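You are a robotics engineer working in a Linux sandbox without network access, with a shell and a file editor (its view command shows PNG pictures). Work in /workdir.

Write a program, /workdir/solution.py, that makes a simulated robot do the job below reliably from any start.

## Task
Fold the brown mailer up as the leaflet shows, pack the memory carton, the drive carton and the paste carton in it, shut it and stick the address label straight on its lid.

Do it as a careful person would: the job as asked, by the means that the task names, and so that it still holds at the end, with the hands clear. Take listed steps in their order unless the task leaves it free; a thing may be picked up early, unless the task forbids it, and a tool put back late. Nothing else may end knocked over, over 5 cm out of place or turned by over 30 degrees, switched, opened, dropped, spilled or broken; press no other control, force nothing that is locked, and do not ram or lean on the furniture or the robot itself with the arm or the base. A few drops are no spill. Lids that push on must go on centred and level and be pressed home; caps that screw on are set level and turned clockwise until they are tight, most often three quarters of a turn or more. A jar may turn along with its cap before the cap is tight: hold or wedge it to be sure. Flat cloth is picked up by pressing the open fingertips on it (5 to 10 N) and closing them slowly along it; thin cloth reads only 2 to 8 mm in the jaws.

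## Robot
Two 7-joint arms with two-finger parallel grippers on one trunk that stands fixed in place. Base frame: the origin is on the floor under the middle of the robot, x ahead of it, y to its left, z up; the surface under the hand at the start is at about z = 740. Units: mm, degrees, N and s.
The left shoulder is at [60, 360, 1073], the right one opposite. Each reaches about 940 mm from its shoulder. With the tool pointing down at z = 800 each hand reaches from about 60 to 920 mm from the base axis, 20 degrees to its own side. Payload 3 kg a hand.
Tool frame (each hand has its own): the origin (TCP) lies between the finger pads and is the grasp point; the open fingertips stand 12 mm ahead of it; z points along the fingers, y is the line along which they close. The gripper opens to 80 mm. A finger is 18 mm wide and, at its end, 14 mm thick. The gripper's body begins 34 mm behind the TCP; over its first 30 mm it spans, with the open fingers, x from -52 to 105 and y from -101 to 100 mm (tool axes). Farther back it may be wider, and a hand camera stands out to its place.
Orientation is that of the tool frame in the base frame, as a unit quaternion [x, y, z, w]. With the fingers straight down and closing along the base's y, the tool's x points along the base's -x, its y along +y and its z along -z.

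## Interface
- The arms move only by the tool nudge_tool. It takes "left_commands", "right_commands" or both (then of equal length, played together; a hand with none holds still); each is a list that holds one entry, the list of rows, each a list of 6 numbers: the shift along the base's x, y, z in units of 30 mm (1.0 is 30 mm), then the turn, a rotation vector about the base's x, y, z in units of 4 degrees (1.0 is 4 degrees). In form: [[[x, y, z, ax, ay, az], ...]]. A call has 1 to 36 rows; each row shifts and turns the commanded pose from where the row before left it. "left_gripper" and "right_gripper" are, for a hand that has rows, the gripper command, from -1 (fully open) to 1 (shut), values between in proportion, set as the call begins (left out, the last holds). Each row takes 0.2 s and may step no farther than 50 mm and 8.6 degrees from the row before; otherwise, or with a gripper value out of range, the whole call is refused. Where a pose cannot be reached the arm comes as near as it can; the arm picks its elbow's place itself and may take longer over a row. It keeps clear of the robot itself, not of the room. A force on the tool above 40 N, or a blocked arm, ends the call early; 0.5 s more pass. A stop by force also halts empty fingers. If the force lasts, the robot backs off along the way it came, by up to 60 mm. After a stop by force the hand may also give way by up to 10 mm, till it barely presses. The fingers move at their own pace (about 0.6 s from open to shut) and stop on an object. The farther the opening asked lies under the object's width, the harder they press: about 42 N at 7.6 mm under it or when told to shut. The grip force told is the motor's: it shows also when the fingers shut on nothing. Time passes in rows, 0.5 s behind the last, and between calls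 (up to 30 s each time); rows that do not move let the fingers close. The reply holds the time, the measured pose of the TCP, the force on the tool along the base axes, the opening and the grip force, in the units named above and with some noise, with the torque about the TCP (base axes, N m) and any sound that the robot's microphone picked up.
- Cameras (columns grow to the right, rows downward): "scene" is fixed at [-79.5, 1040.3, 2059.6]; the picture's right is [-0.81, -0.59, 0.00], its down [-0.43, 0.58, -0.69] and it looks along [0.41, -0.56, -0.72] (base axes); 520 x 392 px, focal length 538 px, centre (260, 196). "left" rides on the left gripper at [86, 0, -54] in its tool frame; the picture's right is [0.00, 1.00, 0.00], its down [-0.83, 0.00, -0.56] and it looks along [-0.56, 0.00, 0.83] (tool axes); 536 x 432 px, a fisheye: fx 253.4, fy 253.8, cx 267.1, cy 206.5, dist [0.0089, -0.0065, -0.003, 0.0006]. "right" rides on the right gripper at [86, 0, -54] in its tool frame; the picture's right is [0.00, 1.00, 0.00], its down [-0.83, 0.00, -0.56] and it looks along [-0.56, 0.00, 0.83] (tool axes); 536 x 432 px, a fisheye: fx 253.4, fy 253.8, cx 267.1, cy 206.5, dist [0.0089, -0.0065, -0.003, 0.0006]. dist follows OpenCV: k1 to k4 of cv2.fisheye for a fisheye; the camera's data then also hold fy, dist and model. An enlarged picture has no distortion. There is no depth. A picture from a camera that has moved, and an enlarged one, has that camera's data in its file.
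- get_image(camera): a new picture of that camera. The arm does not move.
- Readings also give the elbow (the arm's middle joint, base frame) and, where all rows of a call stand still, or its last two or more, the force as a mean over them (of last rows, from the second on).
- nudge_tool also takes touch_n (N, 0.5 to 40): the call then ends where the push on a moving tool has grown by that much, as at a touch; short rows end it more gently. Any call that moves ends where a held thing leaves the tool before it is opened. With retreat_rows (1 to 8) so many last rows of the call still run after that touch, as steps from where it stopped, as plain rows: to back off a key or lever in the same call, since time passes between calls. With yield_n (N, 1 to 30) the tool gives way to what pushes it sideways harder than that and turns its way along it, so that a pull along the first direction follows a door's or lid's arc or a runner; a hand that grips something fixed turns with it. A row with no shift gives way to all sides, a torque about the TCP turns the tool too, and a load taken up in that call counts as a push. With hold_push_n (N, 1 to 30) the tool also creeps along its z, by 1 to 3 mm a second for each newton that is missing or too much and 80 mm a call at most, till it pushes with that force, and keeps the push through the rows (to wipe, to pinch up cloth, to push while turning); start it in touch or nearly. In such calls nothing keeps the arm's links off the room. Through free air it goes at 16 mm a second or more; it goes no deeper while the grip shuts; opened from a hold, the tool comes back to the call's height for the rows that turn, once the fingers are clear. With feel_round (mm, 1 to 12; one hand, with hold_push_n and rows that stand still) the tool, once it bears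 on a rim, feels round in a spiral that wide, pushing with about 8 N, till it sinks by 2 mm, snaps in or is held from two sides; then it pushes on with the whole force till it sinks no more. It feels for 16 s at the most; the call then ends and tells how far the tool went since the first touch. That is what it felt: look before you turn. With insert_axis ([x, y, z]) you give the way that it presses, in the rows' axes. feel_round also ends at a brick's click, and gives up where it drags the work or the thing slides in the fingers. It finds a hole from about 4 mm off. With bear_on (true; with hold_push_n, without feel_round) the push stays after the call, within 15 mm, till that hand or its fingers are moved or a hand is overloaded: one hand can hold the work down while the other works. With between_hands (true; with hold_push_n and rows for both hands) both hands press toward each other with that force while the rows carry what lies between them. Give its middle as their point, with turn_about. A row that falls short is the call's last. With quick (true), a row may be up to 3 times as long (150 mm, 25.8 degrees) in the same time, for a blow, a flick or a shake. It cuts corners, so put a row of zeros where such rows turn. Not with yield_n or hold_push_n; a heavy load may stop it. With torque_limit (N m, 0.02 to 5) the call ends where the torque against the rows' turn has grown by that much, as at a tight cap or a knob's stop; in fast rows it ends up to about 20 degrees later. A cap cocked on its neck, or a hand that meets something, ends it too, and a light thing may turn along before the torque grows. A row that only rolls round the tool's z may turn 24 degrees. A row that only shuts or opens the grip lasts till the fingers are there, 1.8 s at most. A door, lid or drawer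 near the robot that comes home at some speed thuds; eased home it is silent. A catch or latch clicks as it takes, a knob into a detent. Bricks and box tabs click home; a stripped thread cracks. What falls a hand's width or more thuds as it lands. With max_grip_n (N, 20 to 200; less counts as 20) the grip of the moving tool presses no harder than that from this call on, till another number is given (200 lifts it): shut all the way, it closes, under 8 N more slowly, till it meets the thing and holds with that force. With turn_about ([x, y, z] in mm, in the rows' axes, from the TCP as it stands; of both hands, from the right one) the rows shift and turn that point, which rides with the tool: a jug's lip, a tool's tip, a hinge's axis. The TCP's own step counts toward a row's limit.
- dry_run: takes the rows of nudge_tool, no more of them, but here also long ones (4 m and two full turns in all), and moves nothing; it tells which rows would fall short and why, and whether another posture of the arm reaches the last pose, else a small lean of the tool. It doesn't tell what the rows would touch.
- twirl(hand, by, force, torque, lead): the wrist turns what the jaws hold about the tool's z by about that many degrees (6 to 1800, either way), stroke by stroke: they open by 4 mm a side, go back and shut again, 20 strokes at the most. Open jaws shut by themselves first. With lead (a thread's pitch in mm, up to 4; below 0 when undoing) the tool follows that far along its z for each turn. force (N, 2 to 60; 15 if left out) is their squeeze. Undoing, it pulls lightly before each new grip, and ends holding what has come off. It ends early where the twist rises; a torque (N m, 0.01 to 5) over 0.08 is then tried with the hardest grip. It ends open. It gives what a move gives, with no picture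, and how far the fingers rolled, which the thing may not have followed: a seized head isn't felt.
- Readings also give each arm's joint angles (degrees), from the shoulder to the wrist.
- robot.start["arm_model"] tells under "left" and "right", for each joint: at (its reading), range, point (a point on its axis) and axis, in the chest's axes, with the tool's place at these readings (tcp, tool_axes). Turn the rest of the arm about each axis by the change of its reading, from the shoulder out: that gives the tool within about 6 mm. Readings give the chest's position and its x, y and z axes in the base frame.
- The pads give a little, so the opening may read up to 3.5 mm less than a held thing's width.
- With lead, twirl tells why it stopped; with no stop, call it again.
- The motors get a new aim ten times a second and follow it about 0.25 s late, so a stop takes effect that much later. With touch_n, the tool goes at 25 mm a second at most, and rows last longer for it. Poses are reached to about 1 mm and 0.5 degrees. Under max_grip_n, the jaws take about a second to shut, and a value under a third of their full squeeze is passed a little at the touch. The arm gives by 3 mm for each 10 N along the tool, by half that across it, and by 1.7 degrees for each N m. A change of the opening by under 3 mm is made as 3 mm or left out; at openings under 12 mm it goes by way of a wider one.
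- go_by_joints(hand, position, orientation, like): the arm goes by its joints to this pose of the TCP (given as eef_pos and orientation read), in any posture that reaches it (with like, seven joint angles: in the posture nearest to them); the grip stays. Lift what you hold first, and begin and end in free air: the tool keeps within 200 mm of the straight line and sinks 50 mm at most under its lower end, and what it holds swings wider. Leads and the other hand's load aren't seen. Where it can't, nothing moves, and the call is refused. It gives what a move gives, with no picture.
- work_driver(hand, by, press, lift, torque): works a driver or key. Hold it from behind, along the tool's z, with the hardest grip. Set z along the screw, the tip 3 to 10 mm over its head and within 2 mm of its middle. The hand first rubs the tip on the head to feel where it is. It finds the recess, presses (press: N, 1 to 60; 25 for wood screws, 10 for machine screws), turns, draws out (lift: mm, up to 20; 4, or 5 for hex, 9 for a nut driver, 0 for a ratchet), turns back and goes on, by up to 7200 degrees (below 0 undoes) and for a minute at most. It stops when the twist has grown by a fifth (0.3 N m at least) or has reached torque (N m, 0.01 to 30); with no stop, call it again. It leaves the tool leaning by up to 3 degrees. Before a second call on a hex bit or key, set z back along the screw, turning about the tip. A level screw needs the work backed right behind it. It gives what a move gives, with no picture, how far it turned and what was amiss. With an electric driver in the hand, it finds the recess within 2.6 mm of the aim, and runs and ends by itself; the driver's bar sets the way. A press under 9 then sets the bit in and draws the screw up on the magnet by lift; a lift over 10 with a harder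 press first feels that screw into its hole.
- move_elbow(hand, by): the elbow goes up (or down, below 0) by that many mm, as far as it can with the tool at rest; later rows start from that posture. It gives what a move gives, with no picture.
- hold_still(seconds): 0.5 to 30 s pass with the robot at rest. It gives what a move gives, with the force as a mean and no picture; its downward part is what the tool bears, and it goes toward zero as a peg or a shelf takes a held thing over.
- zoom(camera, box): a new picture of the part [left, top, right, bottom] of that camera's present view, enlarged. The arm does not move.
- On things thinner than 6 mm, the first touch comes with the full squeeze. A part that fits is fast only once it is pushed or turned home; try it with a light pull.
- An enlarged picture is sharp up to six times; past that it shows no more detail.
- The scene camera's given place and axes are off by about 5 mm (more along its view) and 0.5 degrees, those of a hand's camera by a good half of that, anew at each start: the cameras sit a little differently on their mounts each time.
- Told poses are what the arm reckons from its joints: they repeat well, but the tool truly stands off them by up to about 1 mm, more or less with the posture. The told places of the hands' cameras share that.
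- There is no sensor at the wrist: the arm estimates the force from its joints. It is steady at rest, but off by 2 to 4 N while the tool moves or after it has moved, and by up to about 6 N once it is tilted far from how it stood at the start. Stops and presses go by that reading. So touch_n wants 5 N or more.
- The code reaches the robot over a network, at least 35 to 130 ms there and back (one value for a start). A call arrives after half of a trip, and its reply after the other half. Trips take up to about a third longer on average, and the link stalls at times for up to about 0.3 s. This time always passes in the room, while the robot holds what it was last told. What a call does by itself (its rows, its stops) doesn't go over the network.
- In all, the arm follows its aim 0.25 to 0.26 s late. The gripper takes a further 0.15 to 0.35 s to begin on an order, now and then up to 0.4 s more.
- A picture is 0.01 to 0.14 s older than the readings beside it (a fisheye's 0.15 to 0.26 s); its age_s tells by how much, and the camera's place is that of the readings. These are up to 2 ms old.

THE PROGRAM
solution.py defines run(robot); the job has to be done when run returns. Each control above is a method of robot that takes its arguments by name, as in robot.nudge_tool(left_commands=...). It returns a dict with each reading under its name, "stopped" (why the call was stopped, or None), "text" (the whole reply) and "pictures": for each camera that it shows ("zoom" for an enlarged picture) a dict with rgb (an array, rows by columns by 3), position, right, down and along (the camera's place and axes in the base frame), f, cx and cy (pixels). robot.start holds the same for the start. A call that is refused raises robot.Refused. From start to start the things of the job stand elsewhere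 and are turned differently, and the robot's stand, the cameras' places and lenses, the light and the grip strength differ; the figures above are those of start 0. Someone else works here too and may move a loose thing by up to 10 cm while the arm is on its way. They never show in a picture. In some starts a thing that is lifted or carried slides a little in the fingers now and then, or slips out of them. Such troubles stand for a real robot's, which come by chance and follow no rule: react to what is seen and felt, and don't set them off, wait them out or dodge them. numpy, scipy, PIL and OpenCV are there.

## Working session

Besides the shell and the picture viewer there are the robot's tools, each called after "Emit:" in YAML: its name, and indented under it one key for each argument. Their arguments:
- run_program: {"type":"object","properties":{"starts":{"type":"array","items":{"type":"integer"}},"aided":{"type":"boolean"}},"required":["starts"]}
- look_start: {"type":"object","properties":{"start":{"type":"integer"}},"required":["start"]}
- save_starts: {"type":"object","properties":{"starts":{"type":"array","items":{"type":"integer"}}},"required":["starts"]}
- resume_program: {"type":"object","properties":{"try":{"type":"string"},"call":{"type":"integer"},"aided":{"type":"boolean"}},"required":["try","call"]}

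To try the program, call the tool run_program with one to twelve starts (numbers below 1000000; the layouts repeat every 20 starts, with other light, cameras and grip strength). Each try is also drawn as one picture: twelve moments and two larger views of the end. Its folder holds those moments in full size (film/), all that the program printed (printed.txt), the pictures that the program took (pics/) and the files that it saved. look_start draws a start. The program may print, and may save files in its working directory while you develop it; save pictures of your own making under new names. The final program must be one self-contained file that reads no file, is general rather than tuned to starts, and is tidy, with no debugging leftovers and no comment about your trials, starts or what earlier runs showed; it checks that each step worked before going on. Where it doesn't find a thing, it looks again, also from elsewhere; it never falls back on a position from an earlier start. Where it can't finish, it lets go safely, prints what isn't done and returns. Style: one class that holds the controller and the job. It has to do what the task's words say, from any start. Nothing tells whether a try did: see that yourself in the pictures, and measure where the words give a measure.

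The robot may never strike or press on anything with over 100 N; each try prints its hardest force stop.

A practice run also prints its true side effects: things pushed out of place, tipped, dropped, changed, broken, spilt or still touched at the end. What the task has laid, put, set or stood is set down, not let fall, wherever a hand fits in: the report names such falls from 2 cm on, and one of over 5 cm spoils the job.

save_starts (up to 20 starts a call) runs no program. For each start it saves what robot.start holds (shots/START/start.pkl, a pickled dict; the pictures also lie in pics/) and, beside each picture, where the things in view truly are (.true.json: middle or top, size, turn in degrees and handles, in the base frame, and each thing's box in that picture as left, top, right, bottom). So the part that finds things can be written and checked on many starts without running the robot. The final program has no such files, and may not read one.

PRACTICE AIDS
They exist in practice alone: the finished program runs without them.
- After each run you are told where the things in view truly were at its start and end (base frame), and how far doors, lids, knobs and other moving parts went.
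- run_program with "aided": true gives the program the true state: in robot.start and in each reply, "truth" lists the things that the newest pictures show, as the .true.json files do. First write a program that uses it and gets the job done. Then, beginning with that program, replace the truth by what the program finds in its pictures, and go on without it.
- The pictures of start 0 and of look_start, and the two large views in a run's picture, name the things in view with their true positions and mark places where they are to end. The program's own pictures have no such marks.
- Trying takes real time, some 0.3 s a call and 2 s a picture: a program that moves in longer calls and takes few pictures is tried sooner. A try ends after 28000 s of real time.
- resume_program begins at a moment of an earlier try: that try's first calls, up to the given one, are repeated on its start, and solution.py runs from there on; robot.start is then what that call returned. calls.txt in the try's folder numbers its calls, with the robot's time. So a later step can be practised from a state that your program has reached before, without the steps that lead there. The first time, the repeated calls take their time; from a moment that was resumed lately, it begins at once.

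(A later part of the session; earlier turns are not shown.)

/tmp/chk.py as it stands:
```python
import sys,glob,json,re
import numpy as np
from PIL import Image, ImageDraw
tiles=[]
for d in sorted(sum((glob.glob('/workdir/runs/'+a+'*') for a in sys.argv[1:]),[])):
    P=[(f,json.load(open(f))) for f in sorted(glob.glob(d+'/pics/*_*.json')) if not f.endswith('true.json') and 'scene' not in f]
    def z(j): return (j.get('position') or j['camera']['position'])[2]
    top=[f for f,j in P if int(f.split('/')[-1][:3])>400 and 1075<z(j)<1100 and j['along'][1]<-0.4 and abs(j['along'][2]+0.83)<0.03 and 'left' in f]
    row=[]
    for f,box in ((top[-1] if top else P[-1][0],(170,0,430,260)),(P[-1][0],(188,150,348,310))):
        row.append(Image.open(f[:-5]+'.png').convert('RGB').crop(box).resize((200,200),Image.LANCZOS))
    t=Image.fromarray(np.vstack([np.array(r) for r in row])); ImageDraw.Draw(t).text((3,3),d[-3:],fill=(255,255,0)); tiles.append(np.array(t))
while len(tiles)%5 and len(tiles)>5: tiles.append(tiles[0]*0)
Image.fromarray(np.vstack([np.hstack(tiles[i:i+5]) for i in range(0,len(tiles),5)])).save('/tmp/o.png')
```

Emit:
run_program:
  starts: [526,520,523,529,534,537]
  aided: false

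```text
start 526: the program ran to its end; ended at 914 s after 566 calls; force stops 0; side effects: none; picture: runs/107_start526/film.png
truly, at the start (base frame, mm): brown mailer middle [476.0, -10.0, 741.0], turned -68.0 degrees; memory carton middle [768.0, -293.0, 748.0], turned 95.0 degrees; brown mailer inside top [480.0, -9.0, 743.0], turned -68.0 degrees; drive carton middle [445.0, -287.0, 748.0], turned 15.0 degrees; paste carton middle [672.0, -197.0, 748.0], turned 24.0 degrees; address label middle [718.0, 268.0, 815.0], turned -119.0 degrees; brown mailer right inner wall middle [553.0, -202.0, 741.0], turned to 0.0 degrees (shut 90.0, open 0.0); brown mailer right wall top middle [539.0, -168.0, 741.0], turned to 0.0 degrees (shut 90.0, open 0.0); brown mailer left lid wing middle [601.0, 160.0, 741.0], turned to 0.0 degrees (shut 90.0, open 0.0); brown mailer right outer wall middle [525.0, -133.0, 741.0], turned to -0.0 degrees (shut 90.0, open 0.0); brown mailer right front ear middle [438.0, -155.0, 741.0], turned to -0.0 degrees (shut 90.0, open 0.0); brown mailer left back ear middle [515.0, 134.0, 741.0], turned to 0.0 degrees (shut 90.0, open 0.0); label feeder middle [754.0, 248.0, 777.0], turned -119.0 degrees; brown mailer lid middle [643.0, 56.0, 741.0], turned to -0.0 degrees (shut 90.0, open 0.0); brown mailer right back ear middle [604.0, -89.0, 741.0], turned to 0.0 degrees (shut 90.0, open 0.0); brown mailer back wall middle [561.0, 23.0, 741.0], turned to -0.0 degrees (shut 90.0, open 0.0)
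truly, at the end (base frame, mm): address label middle [499.0, -9.0, 809.0], turned -86.0 degrees; brown mailer left wall top middle [488.0, 106.0, 809.0], turned to 93.4 degrees (shut 90.0, open 0.0); brown mailer right wall top middle [505.0, -84.0, 810.0], turned to 85.8 degrees (shut 90.0, open 0.0); brown mailer left outer wall middle [488.0, 109.0, 776.0], turned to 89.6 degrees (shut 90.0, open 0.0); brown mailer right outer wall middle [505.0, -87.0, 776.0], turned to 89.6 degrees (shut 90.0, open 0.0); brown mailer left inner wall middle [489.0, 102.0, 776.0], turned to 86.0 degrees (shut 90.0, open 0.0); brown mailer right inner wall middle [505.0, -80.0, 777.0], turned to 93.5 degrees (shut 90.0, open 0.0); brown mailer lid middle [497.0, 11.0, 807.0], turned to 91.5 degrees (shut 90.0, open 0.0); brown mailer front wall middle [440.0, 6.0, 775.0], turned to 89.4 degrees (shut 90.0, open 0.0); label feeder middle [754.0, 249.0, 777.0], turned -119.0 degrees; blue memory module middle [672.0, 455.0, 753.0], turned -90.0 degrees; red wireless card middle [729.0, 462.0, 753.0], turned -90.0 degrees; blue memory module middle [672.0, 549.0, 753.0], turned -90.0 degrees; card rest middle [732.0, 502.0, 745.0], turned -90.0 degrees; purple usb board middle [786.0, 444.0, 755.0], turned -90.0 degrees; black storage card middle [729.0, 552.0, 753.0], turned -90.0 degrees
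truly, parts that move: brown mailer right inner wall turns from 90 (shut) to 0 (open) degrees: 0 at the start, 0 to 138.1 on the way, 93.5 at the end; brown mailer right wall top turns from 90 (shut) to 0 (open) degrees: 0 at the start, -1.5 to 88.8 on the way, 85.8 at the end; brown mailer left lid wing turns from 90 (shut) to 0 (open) degrees: 0 at the start, -0.8 to 157.1 on the way, 89.1 at the end; brown mailer right outer wall turns from 90 (shut) to 0 (open) degrees: -0 at the start, -0 to 90.5 on the way, 89.6 at the end; brown mailer right front ear turns from 90 (shut) to 0 (open) degrees: -0 at the start, -38.6 to 153.2 on the way, 89.5 at the end; brown mailer left back ear turns from 90 (shut) to 0 (open) degrees: 0 at the start, 0 to 150.1 on the way, 89.5 at the end; brown mailer lid turns from 90 (shut) to 0 (open) degrees: -0 at the start, -2 to 91.5 on the way, 91.5 at the end; brown mailer right back ear turns from 90 (shut) to 0 (open) degrees: 0 at the start, 0 to 148.7 on the way, 89.5 at the end
The mailer is folded, packed, shut and labelled.

start 520: the program ran to its end; ended at 921 s after 581 calls; force stops 0; side effects: none; picture: runs/107_start520/film.png
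truly, at the start (base frame, mm): brown mailer middle [460.0, 103.0, 741.0], turned -86.0 degrees; memory carton middle [522.0, -199.0, 748.0], turned -25.0 degrees; brown mailer inside top [464.0, 103.0, 743.0], turned -86.0 degrees; drive carton middle [653.0, -192.0, 748.0], turned -8.0 degrees; paste carton middle [651.0, -65.0, 748.0], turned -176.0 degrees; address label middle [608.0, 363.0, 815.0], turned -102.0 degrees; brown mailer left outer wall middle [451.0, 235.0, 741.0], turned to -0.0 degrees (shut 90.0, open 0.0); brown mailer left wall top middle [448.0, 272.0, 741.0], turned to 0.0 degrees (shut 90.0, open 0.0); brown mailer left back ear middle [540.0, 228.0, 741.0], turned to 0.0 degrees (shut 90.0, open 0.0); brown mailer left inner wall middle [446.0, 309.0, 741.0], turned to 0.0 degrees (shut 90.0, open 0.0); brown mailer left front ear middle [363.0, 216.0, 741.0], turned to -0.0 degrees (shut 90.0, open 0.0); brown mailer back wall middle [550.0, 109.0, 741.0], turned to -0.0 degrees (shut 90.0, open 0.0); brown mailer front wall middle [370.0, 97.0, 741.0], turned to 0.0 degrees (shut 90.0, open 0.0); brown mailer left lid wing middle [631.0, 227.0, 741.0], turned to 0.0 degrees (shut 90.0, open 0.0); brown mailer right inner wall middle [473.0, -104.0, 741.0], turned to 0.0 degrees (shut 90.0, open 0.0); label feeder middle [647.0, 354.0, 777.0], turned -102.0 degrees
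truly, at the end (base frame, mm): address label middle [492.0, -10.0, 809.0], turned -84.0 degrees; brown mailer left wall top middle [482.0, 103.0, 809.0], turned to 93.3 degrees (shut 90.0, open 0.0); brown mailer right wall top middle [503.0, -86.0, 810.0], turned to 88.5 degrees (shut 90.0, open 0.0); brown mailer left outer wall middle [482.0, 106.0, 776.0], turned to 89.6 degrees (shut 90.0, open 0.0); brown mailer right outer wall middle [503.0, -90.0, 776.0], turned to 89.6 degrees (shut 90.0, open 0.0); brown mailer left lid wing middle [484.0, 95.0, 782.0], turned to 89.1 degrees (shut 90.0, open 0.0); brown mailer left inner wall middle [482.0, 99.0, 776.0], turned to 86.1 degrees (shut 90.0, open 0.0); brown mailer right inner wall middle [503.0, -83.0, 776.0], turned to 90.9 degrees (shut 90.0, open 0.0); label feeder middle [647.0, 354.0, 777.0], turned -102.0 degrees; brown mailer lid middle [493.0, 8.0, 807.0], turned to 91.5 degrees (shut 90.0, open 0.0); brown mailer front wall middle [436.0, 2.0, 775.0], turned to 89.4 degrees (shut 90.0, open 0.0); blue memory module middle [622.0, 555.0, 753.0], turned -90.0 degrees; red wireless card middle [679.0, 562.0, 753.0], turned -90.0 degrees
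truly, parts that move: brown mailer left outer wall turns from 90 (shut) to 0 (open) degrees: -0 at the start, -1 to 90.5 on the way, 89.6 at the end; brown mailer left wall top turns from 90 (shut) to 0 (open) degrees: 0 at the start, -0.6 to 94.8 on the way, 93.3 at the end; brown mailer left back ear turns from 90 (shut) to 0 (open) degrees: 0 at the start, 0 to 148.5 on the way, 89.5 at the end; brown mailer left inner wall turns from 90 (shut) to 0 (open) degrees: 0 at the start, 0 to 136.5 on the way, 86.1 at the end; brown mailer left front ear turns from 90 (shut) to 0 (open) degrees: -0 at the start, -19.5 to 154 on the way, 89.5 at the end; brown mailer back wall turns from 90 (shut) to 0 (open) degrees: -0 at the start, -0 to 91.1 on the way, 90.9 at the end; brown mailer front wall turns from 90 (shut) to 0 (open) degrees: 0 at the start, 0 to 153.8 on the way, 89.4 at the end; brown mailer left lid wing turns from 90 (shut) to 0 (open) degrees: 0 at the start, -0.7 to 158 on the way, 89.1 at the end
The mailer is folded, packed, shut and labelled.

start 523: the program ran to its end; ended at 1023 s after 629 calls; force stops 0; side effects: none; picture: runs/107_start523/film.png
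truly, at the start (base frame, mm): brown mailer middle [383.0, 79.0, 741.0], turned -120.0 degrees; memory carton middle [406.0, -164.0, 748.0], turned 23.0 degrees; brown mailer inside top [386.0, 77.0, 743.0], turned -120.0 degrees; drive carton middle [552.0, -176.0, 748.0], turned 10.0 degrees; paste carton middle [673.0, -207.0, 748.0], turned 113.0 degrees; address label middle [485.0, 378.0, 815.0], turned -118.0 degrees; label feeder middle [521.0, 359.0, 777.0], turned -118.0 degrees; brown mailer left inner wall middle [485.0, 259.0, 741.0], turned to 0.0 degrees (shut 90.0, open 0.0); brown mailer left wall top middle [467.0, 227.0, 741.0], turned to 0.0 degrees (shut 90.0, open 0.0); brown mailer left back ear middle [520.0, 139.0, 741.0], turned to 0.0 degrees (shut 90.0, open 0.0); brown mailer left outer wall middle [448.0, 194.0, 741.0], turned to -0.0 degrees (shut 90.0, open 0.0); brown mailer right lid wing middle [483.0, -107.0, 741.0], turned to 0.0 degrees (shut 90.0, open 0.0); brown mailer left lid wing middle [594.0, 88.0, 741.0], turned to 0.0 degrees (shut 90.0, open 0.0); brown mailer tuck flap middle [613.0, -52.0, 741.0], turned to -0.0 degrees (shut 90.0, open 0.0); blue memory module middle [572.0, 505.0, 753.0], turned -90.0 degrees; purple usb board middle [686.0, 494.0, 755.0], turned -90.0 degrees
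truly, at the end (base frame, mm): brown mailer middle [483.0, 6.0, 741.0], turned -84.0 degrees; address label middle [484.0, -13.0, 809.0], turned -84.0 degrees; brown mailer left wall top middle [472.0, 101.0, 810.0], turned to 88.0 degrees (shut 90.0, open 0.0); brown mailer right wall top middle [493.0, -88.0, 810.0], turned to 85.5 degrees (shut 90.0, open 0.0); label feeder middle [521.0, 359.0, 777.0], turned -118.0 degrees; brown mailer left outer wall middle [471.0, 104.0, 776.0], turned to 89.6 degrees (shut 90.0, open 0.0); brown mailer right outer wall middle [494.0, -92.0, 776.0], turned to 89.6 degrees (shut 90.0, open 0.0); brown mailer left lid wing middle [474.0, 93.0, 782.0], turned to 89.1 degrees (shut 90.0, open 0.0); brown mailer left inner wall middle [472.0, 97.0, 776.0], turned to 91.4 degrees (shut 90.0, open 0.0); brown mailer right inner wall middle [493.0, -85.0, 777.0], turned to 93.9 degrees (shut 90.0, open 0.0); brown mailer lid middle [483.0, 6.0, 807.0], turned to 91.5 degrees (shut 90.0, open 0.0); brown mailer front wall middle [426.0, 0.0, 775.0], turned to 89.4 degrees (shut 90.0, open 0.0); brown mailer back wall middle [538.0, 12.0, 776.0], turned to 90.9 degrees (shut 90.0, open 0.0); purple usb board middle [686.0, 494.0, 755.0], turned -90.0 degrees; card rest middle [632.0, 552.0, 745.0], turned -90.0 degrees; yellow clock cell middle [686.0, 552.0, 753.0], turned -90.0 degrees
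truly, parts that move: brown mailer left inner wall turns from 90 (shut) to 0 (open) degrees: 0 at the start, 0 to 134.1 on the way, 91.4 at the end; brown mailer left wall top turns from 90 (shut) to 0 (open) degrees: 0 at the start, -0.5 to 89.6 on the way, 88 at the end; brown mailer left back ear turns from 90 (shut) to 0 (open) degrees: 0 at the start, -0.1 to 148.1 on the way, 89.5 at the end; brown mailer left outer wall turns from 90 (shut) to 0 (open) degrees: -0 at the start, -2.2 to 90.5 on the way, 89.6 at the end; brown mailer right lid wing turns from 90 (shut) to 0 (open) degrees: 0 at the start, -29.4 to 159.4 on the way, 89.1 at the end; brown mailer left lid wing turns from 90 (shut) to 0 (open) degrees: 0 at the start, -1.6 to 158.4 on the way, 89.1 at the end; brown mailer tuck flap turns from 90 (shut) to 0 (open) degrees: -0 at the start, -0.6 to 128.6 on the way, 88.1 at the end; brown mailer left front ear turns from 90 (shut) to 0 (open) degrees: -0 at the start, -36.8 to 153.2 on the way, 89.5 at the end
Trying again to move the drive carton aside: stopped in row 17 (right hand): the arm was blocked (arm near the robot's body); the commanded pose is now the measured one
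The mailer is folded, packed, shut and labelled.

start 529: the program ran to its end; ended at 1120 s after 707 calls; force stops 1, the hardest at 40 N; side effects: none; picture: runs/107_start529/film.png
truly, at the start (base frame, mm): brown mailer middle [430.0, 127.0, 741.0], turned -62.0 degrees; memory carton middle [373.0, -178.0, 748.0], turned -18.0 degrees; brown mailer inside top [434.0, 129.0, 743.0], turned -62.0 degrees; drive carton middle [498.0, -169.0, 748.0], turned 161.0 degrees; paste carton middle [661.0, -81.0, 748.0], turned -126.0 degrees; address label middle [578.0, 374.0, 815.0], turned -55.0 degrees; label feeder middle [611.0, 398.0, 777.0], turned -55.0 degrees; brown mailer right inner wall middle [528.0, -55.0, 741.0], turned to 0.0 degrees (shut 90.0, open 0.0); brown mailer left lid wing middle [535.0, 311.0, 741.0], turned to 0.0 degrees (shut 90.0, open 0.0); brown mailer right wall top middle [511.0, -22.0, 741.0], turned to 0.0 degrees (shut 90.0, open 0.0); brown mailer left back ear middle [452.0, 275.0, 741.0], turned to 0.0 degrees (shut 90.0, open 0.0); brown mailer lid middle [588.0, 212.0, 741.0], turned to -0.0 degrees (shut 90.0, open 0.0); brown mailer tuck flap middle [663.0, 253.0, 741.0], turned to -0.0 degrees (shut 90.0, open 0.0); brown mailer back wall middle [510.0, 170.0, 741.0], turned to -0.0 degrees (shut 90.0, open 0.0); brown mailer right outer wall middle [493.0, 11.0, 741.0], turned to -0.0 degrees (shut 90.0, open 0.0); brown mailer right front ear middle [408.0, -21.0, 741.0], turned to -0.0 degrees (shut 90.0, open 0.0)
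truly, at the end (base frame, mm): address label middle [496.0, -14.0, 809.0], turned -81.0 degrees; brown mailer left wall top middle [481.0, 99.0, 809.0], turned to 93.0 degrees (shut 90.0, open 0.0); brown mailer right wall top middle [507.0, -89.0, 810.0], turned to 84.2 degrees (shut 90.0, open 0.0); brown mailer left outer wall middle [481.0, 103.0, 776.0], turned to 89.6 degrees (shut 90.0, open 0.0); brown mailer right outer wall middle [508.0, -92.0, 776.0], turned to 89.6 degrees (shut 90.0, open 0.0); brown mailer left inner wall middle [482.0, 96.0, 776.0], turned to 86.4 degrees (shut 90.0, open 0.0); brown mailer right inner wall middle [507.0, -85.0, 777.0], turned to 95.1 degrees (shut 90.0, open 0.0); label feeder middle [611.0, 398.0, 777.0], turned -55.0 degrees; brown mailer lid middle [495.0, 5.0, 807.0], turned to 91.5 degrees (shut 90.0, open 0.0); brown mailer front wall middle [438.0, -3.0, 775.0], turned to 89.3 degrees (shut 90.0, open 0.0); brown mailer back wall middle [550.0, 13.0, 776.0], turned to 90.9 degrees (shut 90.0, open 0.0); red wireless card middle [629.0, 562.0, 753.0], turned -90.0 degrees; purple usb board middle [686.0, 544.0, 755.0], turned -90.0 degrees
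truly, parts that move: brown mailer right inner wall turns from 90 (shut) to 0 (open) degrees: 0 at the start, 0 to 138.8 on the way, 95.1 at the end; brown mailer left lid wing turns from 90 (shut) to 0 (open) degrees: 0 at the start, -1.2 to 159.7 on the way, 89.2 at the end; brown mailer right wall top turns from 90 (shut) to 0 (open) degrees: 0 at the start, 0 to 87.3 on the way, 84.2 at the end; brown mailer left back ear turns from 90 (shut) to 0 (open) degrees: 0 at the start, -0.1 to 149 on the way, 89.5 at the end; brown mailer lid turns from 90 (shut) to 0 (open) degrees: -0 at the start, -2.3 to 91.5 on the way, 91.5 at the end; brown mailer tuck flap turns from 90 (shut) to 0 (open) degrees: -0 at the start, -1 to 129.3 on the way, 88.1 at the end; brown mailer back wall turns from 90 (shut) to 0 (open) degrees: -0 at the start, -0 to 91.1 on the way, 90.9 at the end; brown mailer right outer wall turns from 90 (shut) to 0 (open) degrees: -0 at the start, -0 to 90.5 on the way, 89.6 at the end
Trying again to fold the left wall: the left wall has not latched
Trying again to fold the left wall: the left wall has not latched
The mailer is folded, packed, shut and labelled.

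start 534: the program ran to its end; ended at 901 s after 574 calls; force stops 1, the hardest at 40 N; side effects: none; picture: runs/107_start534/film.png
truly, at the start (base frame, mm): brown mailer middle [451.0, 35.0, 741.0], turned -82.0 degrees; memory carton middle [798.0, -246.0, 748.0], turned 85.0 degrees; brown mailer inside top [455.0, 36.0, 743.0], turned -82.0 degrees; drive carton middle [484.0, -247.0, 748.0], turned 158.0 degrees; paste carton middle [646.0, -228.0, 748.0], turned -40.0 degrees; address label middle [600.0, 312.0, 815.0], turned -72.0 degrees; label feeder middle [639.0, 325.0, 777.0], turned -72.0 degrees; brown mailer left lid wing middle [613.0, 172.0, 741.0], turned to 0.0 degrees (shut 90.0, open 0.0); brown mailer left back ear middle [522.0, 167.0, 741.0], turned to 0.0 degrees (shut 90.0, open 0.0); brown mailer left wall top middle [427.0, 203.0, 741.0], turned to 0.0 degrees (shut 90.0, open 0.0); brown mailer left inner wall middle [422.0, 240.0, 741.0], turned to 0.0 degrees (shut 90.0, open 0.0); brown mailer left outer wall middle [432.0, 166.0, 741.0], turned to -0.0 degrees (shut 90.0, open 0.0); brown mailer lid middle [629.0, 61.0, 741.0], turned to -0.0 degrees (shut 90.0, open 0.0); brown mailer back wall middle [541.0, 48.0, 741.0], turned to -0.0 degrees (shut 90.0, open 0.0); brown mailer tuck flap middle [713.0, 73.0, 741.0], turned to -0.0 degrees (shut 90.0, open 0.0); brown mailer left front ear middle [346.0, 141.0, 741.0], turned to -0.0 degrees (shut 90.0, open 0.0)
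truly, at the end (base frame, mm): address label middle [495.0, -36.0, 809.0], turned -85.0 degrees; brown mailer left wall top middle [486.0, 79.0, 809.0], turned to 93.2 degrees (shut 90.0, open 0.0); brown mailer right wall top middle [502.0, -111.0, 810.0], turned to 86.5 degrees (shut 90.0, open 0.0); brown mailer left outer wall middle [486.0, 82.0, 776.0], turned to 89.6 degrees (shut 90.0, open 0.0); brown mailer left inner wall middle [487.0, 75.0, 776.0], turned to 86.2 degrees (shut 90.0, open 0.0); brown mailer right outer wall middle [502.0, -114.0, 776.0], turned to 89.6 degrees (shut 90.0, open 0.0); brown mailer right inner wall middle [502.0, -107.0, 776.0], turned to 92.9 degrees (shut 90.0, open 0.0); label feeder middle [639.0, 325.0, 777.0], turned -72.0 degrees; brown mailer lid middle [495.0, -16.0, 807.0], turned to 91.5 degrees (shut 90.0, open 0.0); brown mailer front wall middle [437.0, -21.0, 775.0], turned to 89.4 degrees (shut 90.0, open 0.0); blue memory module middle [672.0, 505.0, 753.0], turned -90.0 degrees; red wireless card middle [729.0, 512.0, 753.0], turned -90.0 degrees
truly, parts that move: brown mailer left lid wing turns from 90 (shut) to 0 (open) degrees: 0 at the start, -0.7 to 158.7 on the way, 89.1 at the end; brown mailer left back ear turns from 90 (shut) to 0 (open) degrees: 0 at the start, -0.1 to 150.1 on the way, 89.5 at the end; brown mailer left wall top turns from 90 (shut) to 0 (open) degrees: 0 at the start, -0.5 to 94.9 on the way, 93.2 at the end; brown mailer left inner wall turns from 90 (shut) to 0 (open) degrees: 0 at the start, 0 to 134 on the way, 86.2 at the end; brown mailer left outer wall turns from 90 (shut) to 0 (open) degrees: -0 at the start, -1.3 to 90.5 on the way, 89.6 at the end; brown mailer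 lid turns from 90 (shut) to 0 (open) degrees: -0 at the start, -2.9 to 91.5 on the way, 91.5 at the end; brown mailer back wall turns from 90 (shut) to 0 (open) degrees: -0 at the start, -0 to 91.1 on the way, 90.9 at the end; brown mailer tuck flap turns from 90 (shut) to 0 (open) degrees: -0 at the start, -0.2 to 129.3 on the way, 88.1 at the end
The mailer is folded, packed, shut and labelled.

start 537: the program ran to its end; ended at 995 s after 613 calls; force stops 1, the hardest at 40 N; side effects: none; picture: runs/107_start537/film.png
truly, at the start (base frame, mm): brown mailer middle [495.0, -38.0, 741.0], turned -78.0 degrees; memory carton middle [369.0, -293.0, 748.0], turned -94.0 degrees; brown mailer inside top [499.0, -38.0, 743.0], turned -78.0 degrees; drive carton middle [476.0, -337.0, 748.0], turned -151.0 degrees; paste carton middle [663.0, -260.0, 748.0], turned 66.0 degrees; address label middle [676.0, 228.0, 815.0], turned -126.0 degrees; brown mailer left outer wall middle [467.0, 91.0, 741.0], turned to -0.0 degrees (shut 90.0, open 0.0); brown mailer left wall top middle [460.0, 128.0, 741.0], turned to 0.0 degrees (shut 90.0, open 0.0); brown mailer left back ear middle [557.0, 98.0, 741.0], turned to 0.0 degrees (shut 90.0, open 0.0); brown mailer left front ear middle [383.0, 61.0, 741.0], turned to -0.0 degrees (shut 90.0, open 0.0); brown mailer left inner wall middle [452.0, 164.0, 741.0], turned to 0.0 degrees (shut 90.0, open 0.0); brown mailer back wall middle [584.0, -20.0, 741.0], turned to -0.0 degrees (shut 90.0, open 0.0); brown mailer front wall middle [407.0, -57.0, 741.0], turned to 0.0 degrees (shut 90.0, open 0.0); brown mailer right inner wall middle [538.0, -241.0, 741.0], turned to 0.0 degrees (shut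 90.0, open 0.0); brown mailer left lid wing middle [647.0, 108.0, 741.0], turned to 0.0 degrees (shut 90.0, open 0.0); brown mailer right wall top middle [530.0, -205.0, 741.0], turned to 0.0 degrees (shut 90.0, open 0.0)
truly, at the end (base frame, mm): address label middle [502.0, -27.0, 809.0], turned -85.0 degrees; brown mailer left wall top middle [491.0, 88.0, 809.0], turned to 93.9 degrees (shut 90.0, open 0.0); brown mailer right wall top middle [510.0, -102.0, 810.0], turned to 85.6 degrees (shut 90.0, open 0.0); brown mailer left outer wall middle [491.0, 91.0, 776.0], turned to 89.6 degrees (shut 90.0, open 0.0); brown mailer left lid wing middle [493.0, 80.0, 782.0], turned to 89.1 degrees (shut 90.0, open 0.0); brown mailer left inner wall middle [491.0, 84.0, 776.0], turned to 85.5 degrees (shut 90.0, open 0.0); brown mailer right outer wall middle [510.0, -105.0, 776.0], turned to 89.6 degrees (shut 90.0, open 0.0); brown mailer right inner wall middle [509.0, -98.0, 777.0], turned to 93.8 degrees (shut 90.0, open 0.0); brown mailer lid middle [501.0, -7.0, 807.0], turned to 91.5 degrees (shut 90.0, open 0.0); blue memory module middle [622.0, 405.0, 753.0], turned -90.0 degrees; brown mailer front wall middle [444.0, -12.0, 775.0], turned to 89.4 degrees (shut 90.0, open 0.0); label feeder middle [709.0, 204.0, 777.0], turned -126.0 degrees; red wireless card middle [679.0, 412.0, 753.0], turned -90.0 degrees; blue memory module middle [622.0, 499.0, 753.0], turned -90.0 degrees; card rest middle [682.0, 452.0, 745.0], turned -90.0 degrees; purple usb board middle [736.0, 394.0, 755.0], turned -90.0 degrees
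truly, parts that move: brown mailer left outer wall turns from 90 (shut) to 0 (open) degrees: -0 at the start, -0.9 to 90.5 on the way, 89.6 at the end; brown mailer left wall top turns from 90 (shut) to 0 (open) degrees: 0 at the start, -0.5 to 94.9 on the way, 93.9 at the end; brown mailer left back ear turns from 90 (shut) to 0 (open) degrees: 0 at the start, 0 to 149.7 on the way, 89.5 at the end; brown mailer left front ear turns from 90 (shut) to 0 (open) degrees: -0 at the start, -14.6 to 155.2 on the way, 89.5 at the end; brown mailer left inner wall turns from 90 (shut) to 0 (open) degrees: 0 at the start, 0 to 135.2 on the way, 85.5 at the end; brown mailer back wall turns from 90 (shut) to 0 (open) degrees: -0 at the start, -0 to 91.1 on the way, 90.9 at the end; brown mailer front wall turns from 90 (shut) to 0 (open) degrees: 0 at the start, 0 to 151.1 on the way, 89.4 at the end; brown mailer right inner wall turns from 90 (shut) to 0 (open) degrees: 0 at the start, 0 to 137.1 on the way, 93.8 at the end
Trying again to pack the memory carton: stopped in row 7 (right hand): the held thing left the tool; the commanded pose is now the measured one
The mailer is folded, packed, shut and labelled.
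```

```bash
cd /workdir; cmp solution.py v7.py && echo same; timeout 40 python /tmp/chk.py 107; python - <<'E'
import math
# label turn vs. the box's axis from the outer walls' true middles
for s,lab,l,r in [(526,-86,(488,109),(505,-87)),(520,-84,(482,106),(503,-90)),(523,-84,(471,104),(494,-92)),(529,-81,(481,103),(508,-92)),(534,-85,(486,82),(502,-114)),(537,-85,(491,91),(510,-105))]:
    print(s,round(lab-math.degrees(math.atan2(r[1]-l[1],r[0]-l[0])),1))
E
grep -nE "truth|open\(|imwrite|\.save\(" solution.py
```

```text
same
526 -1.0
520 -0.1
523 -0.7
529 1.1
534 0.3
537 -0.5
```

View /tmp/o.png

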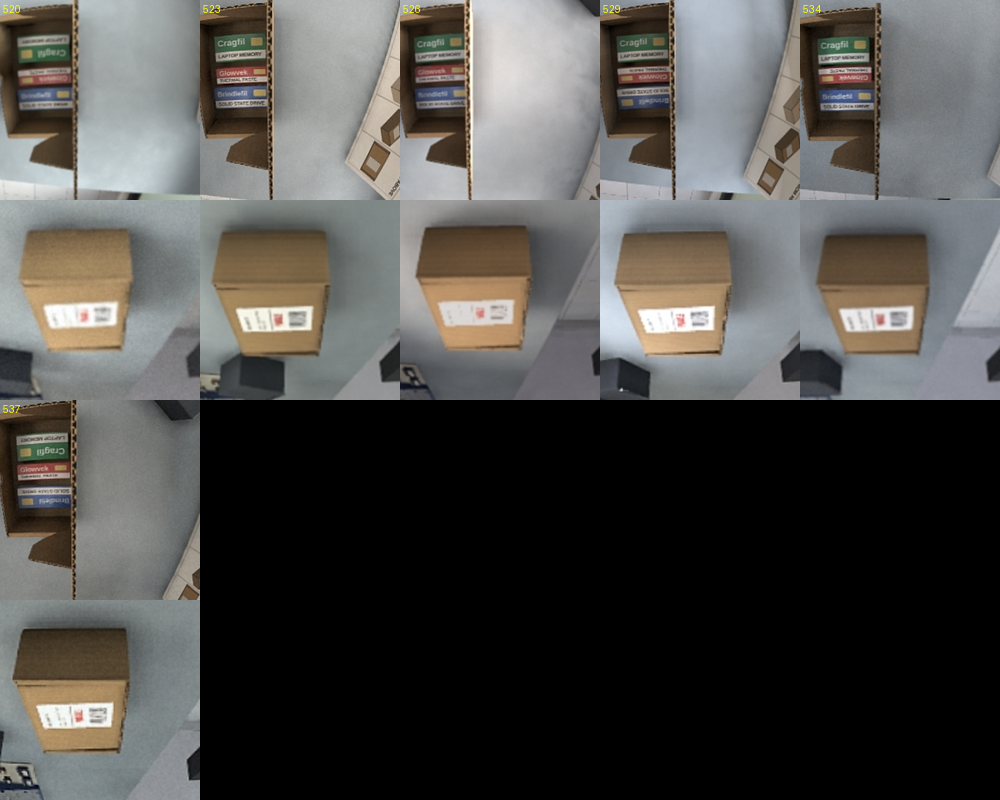

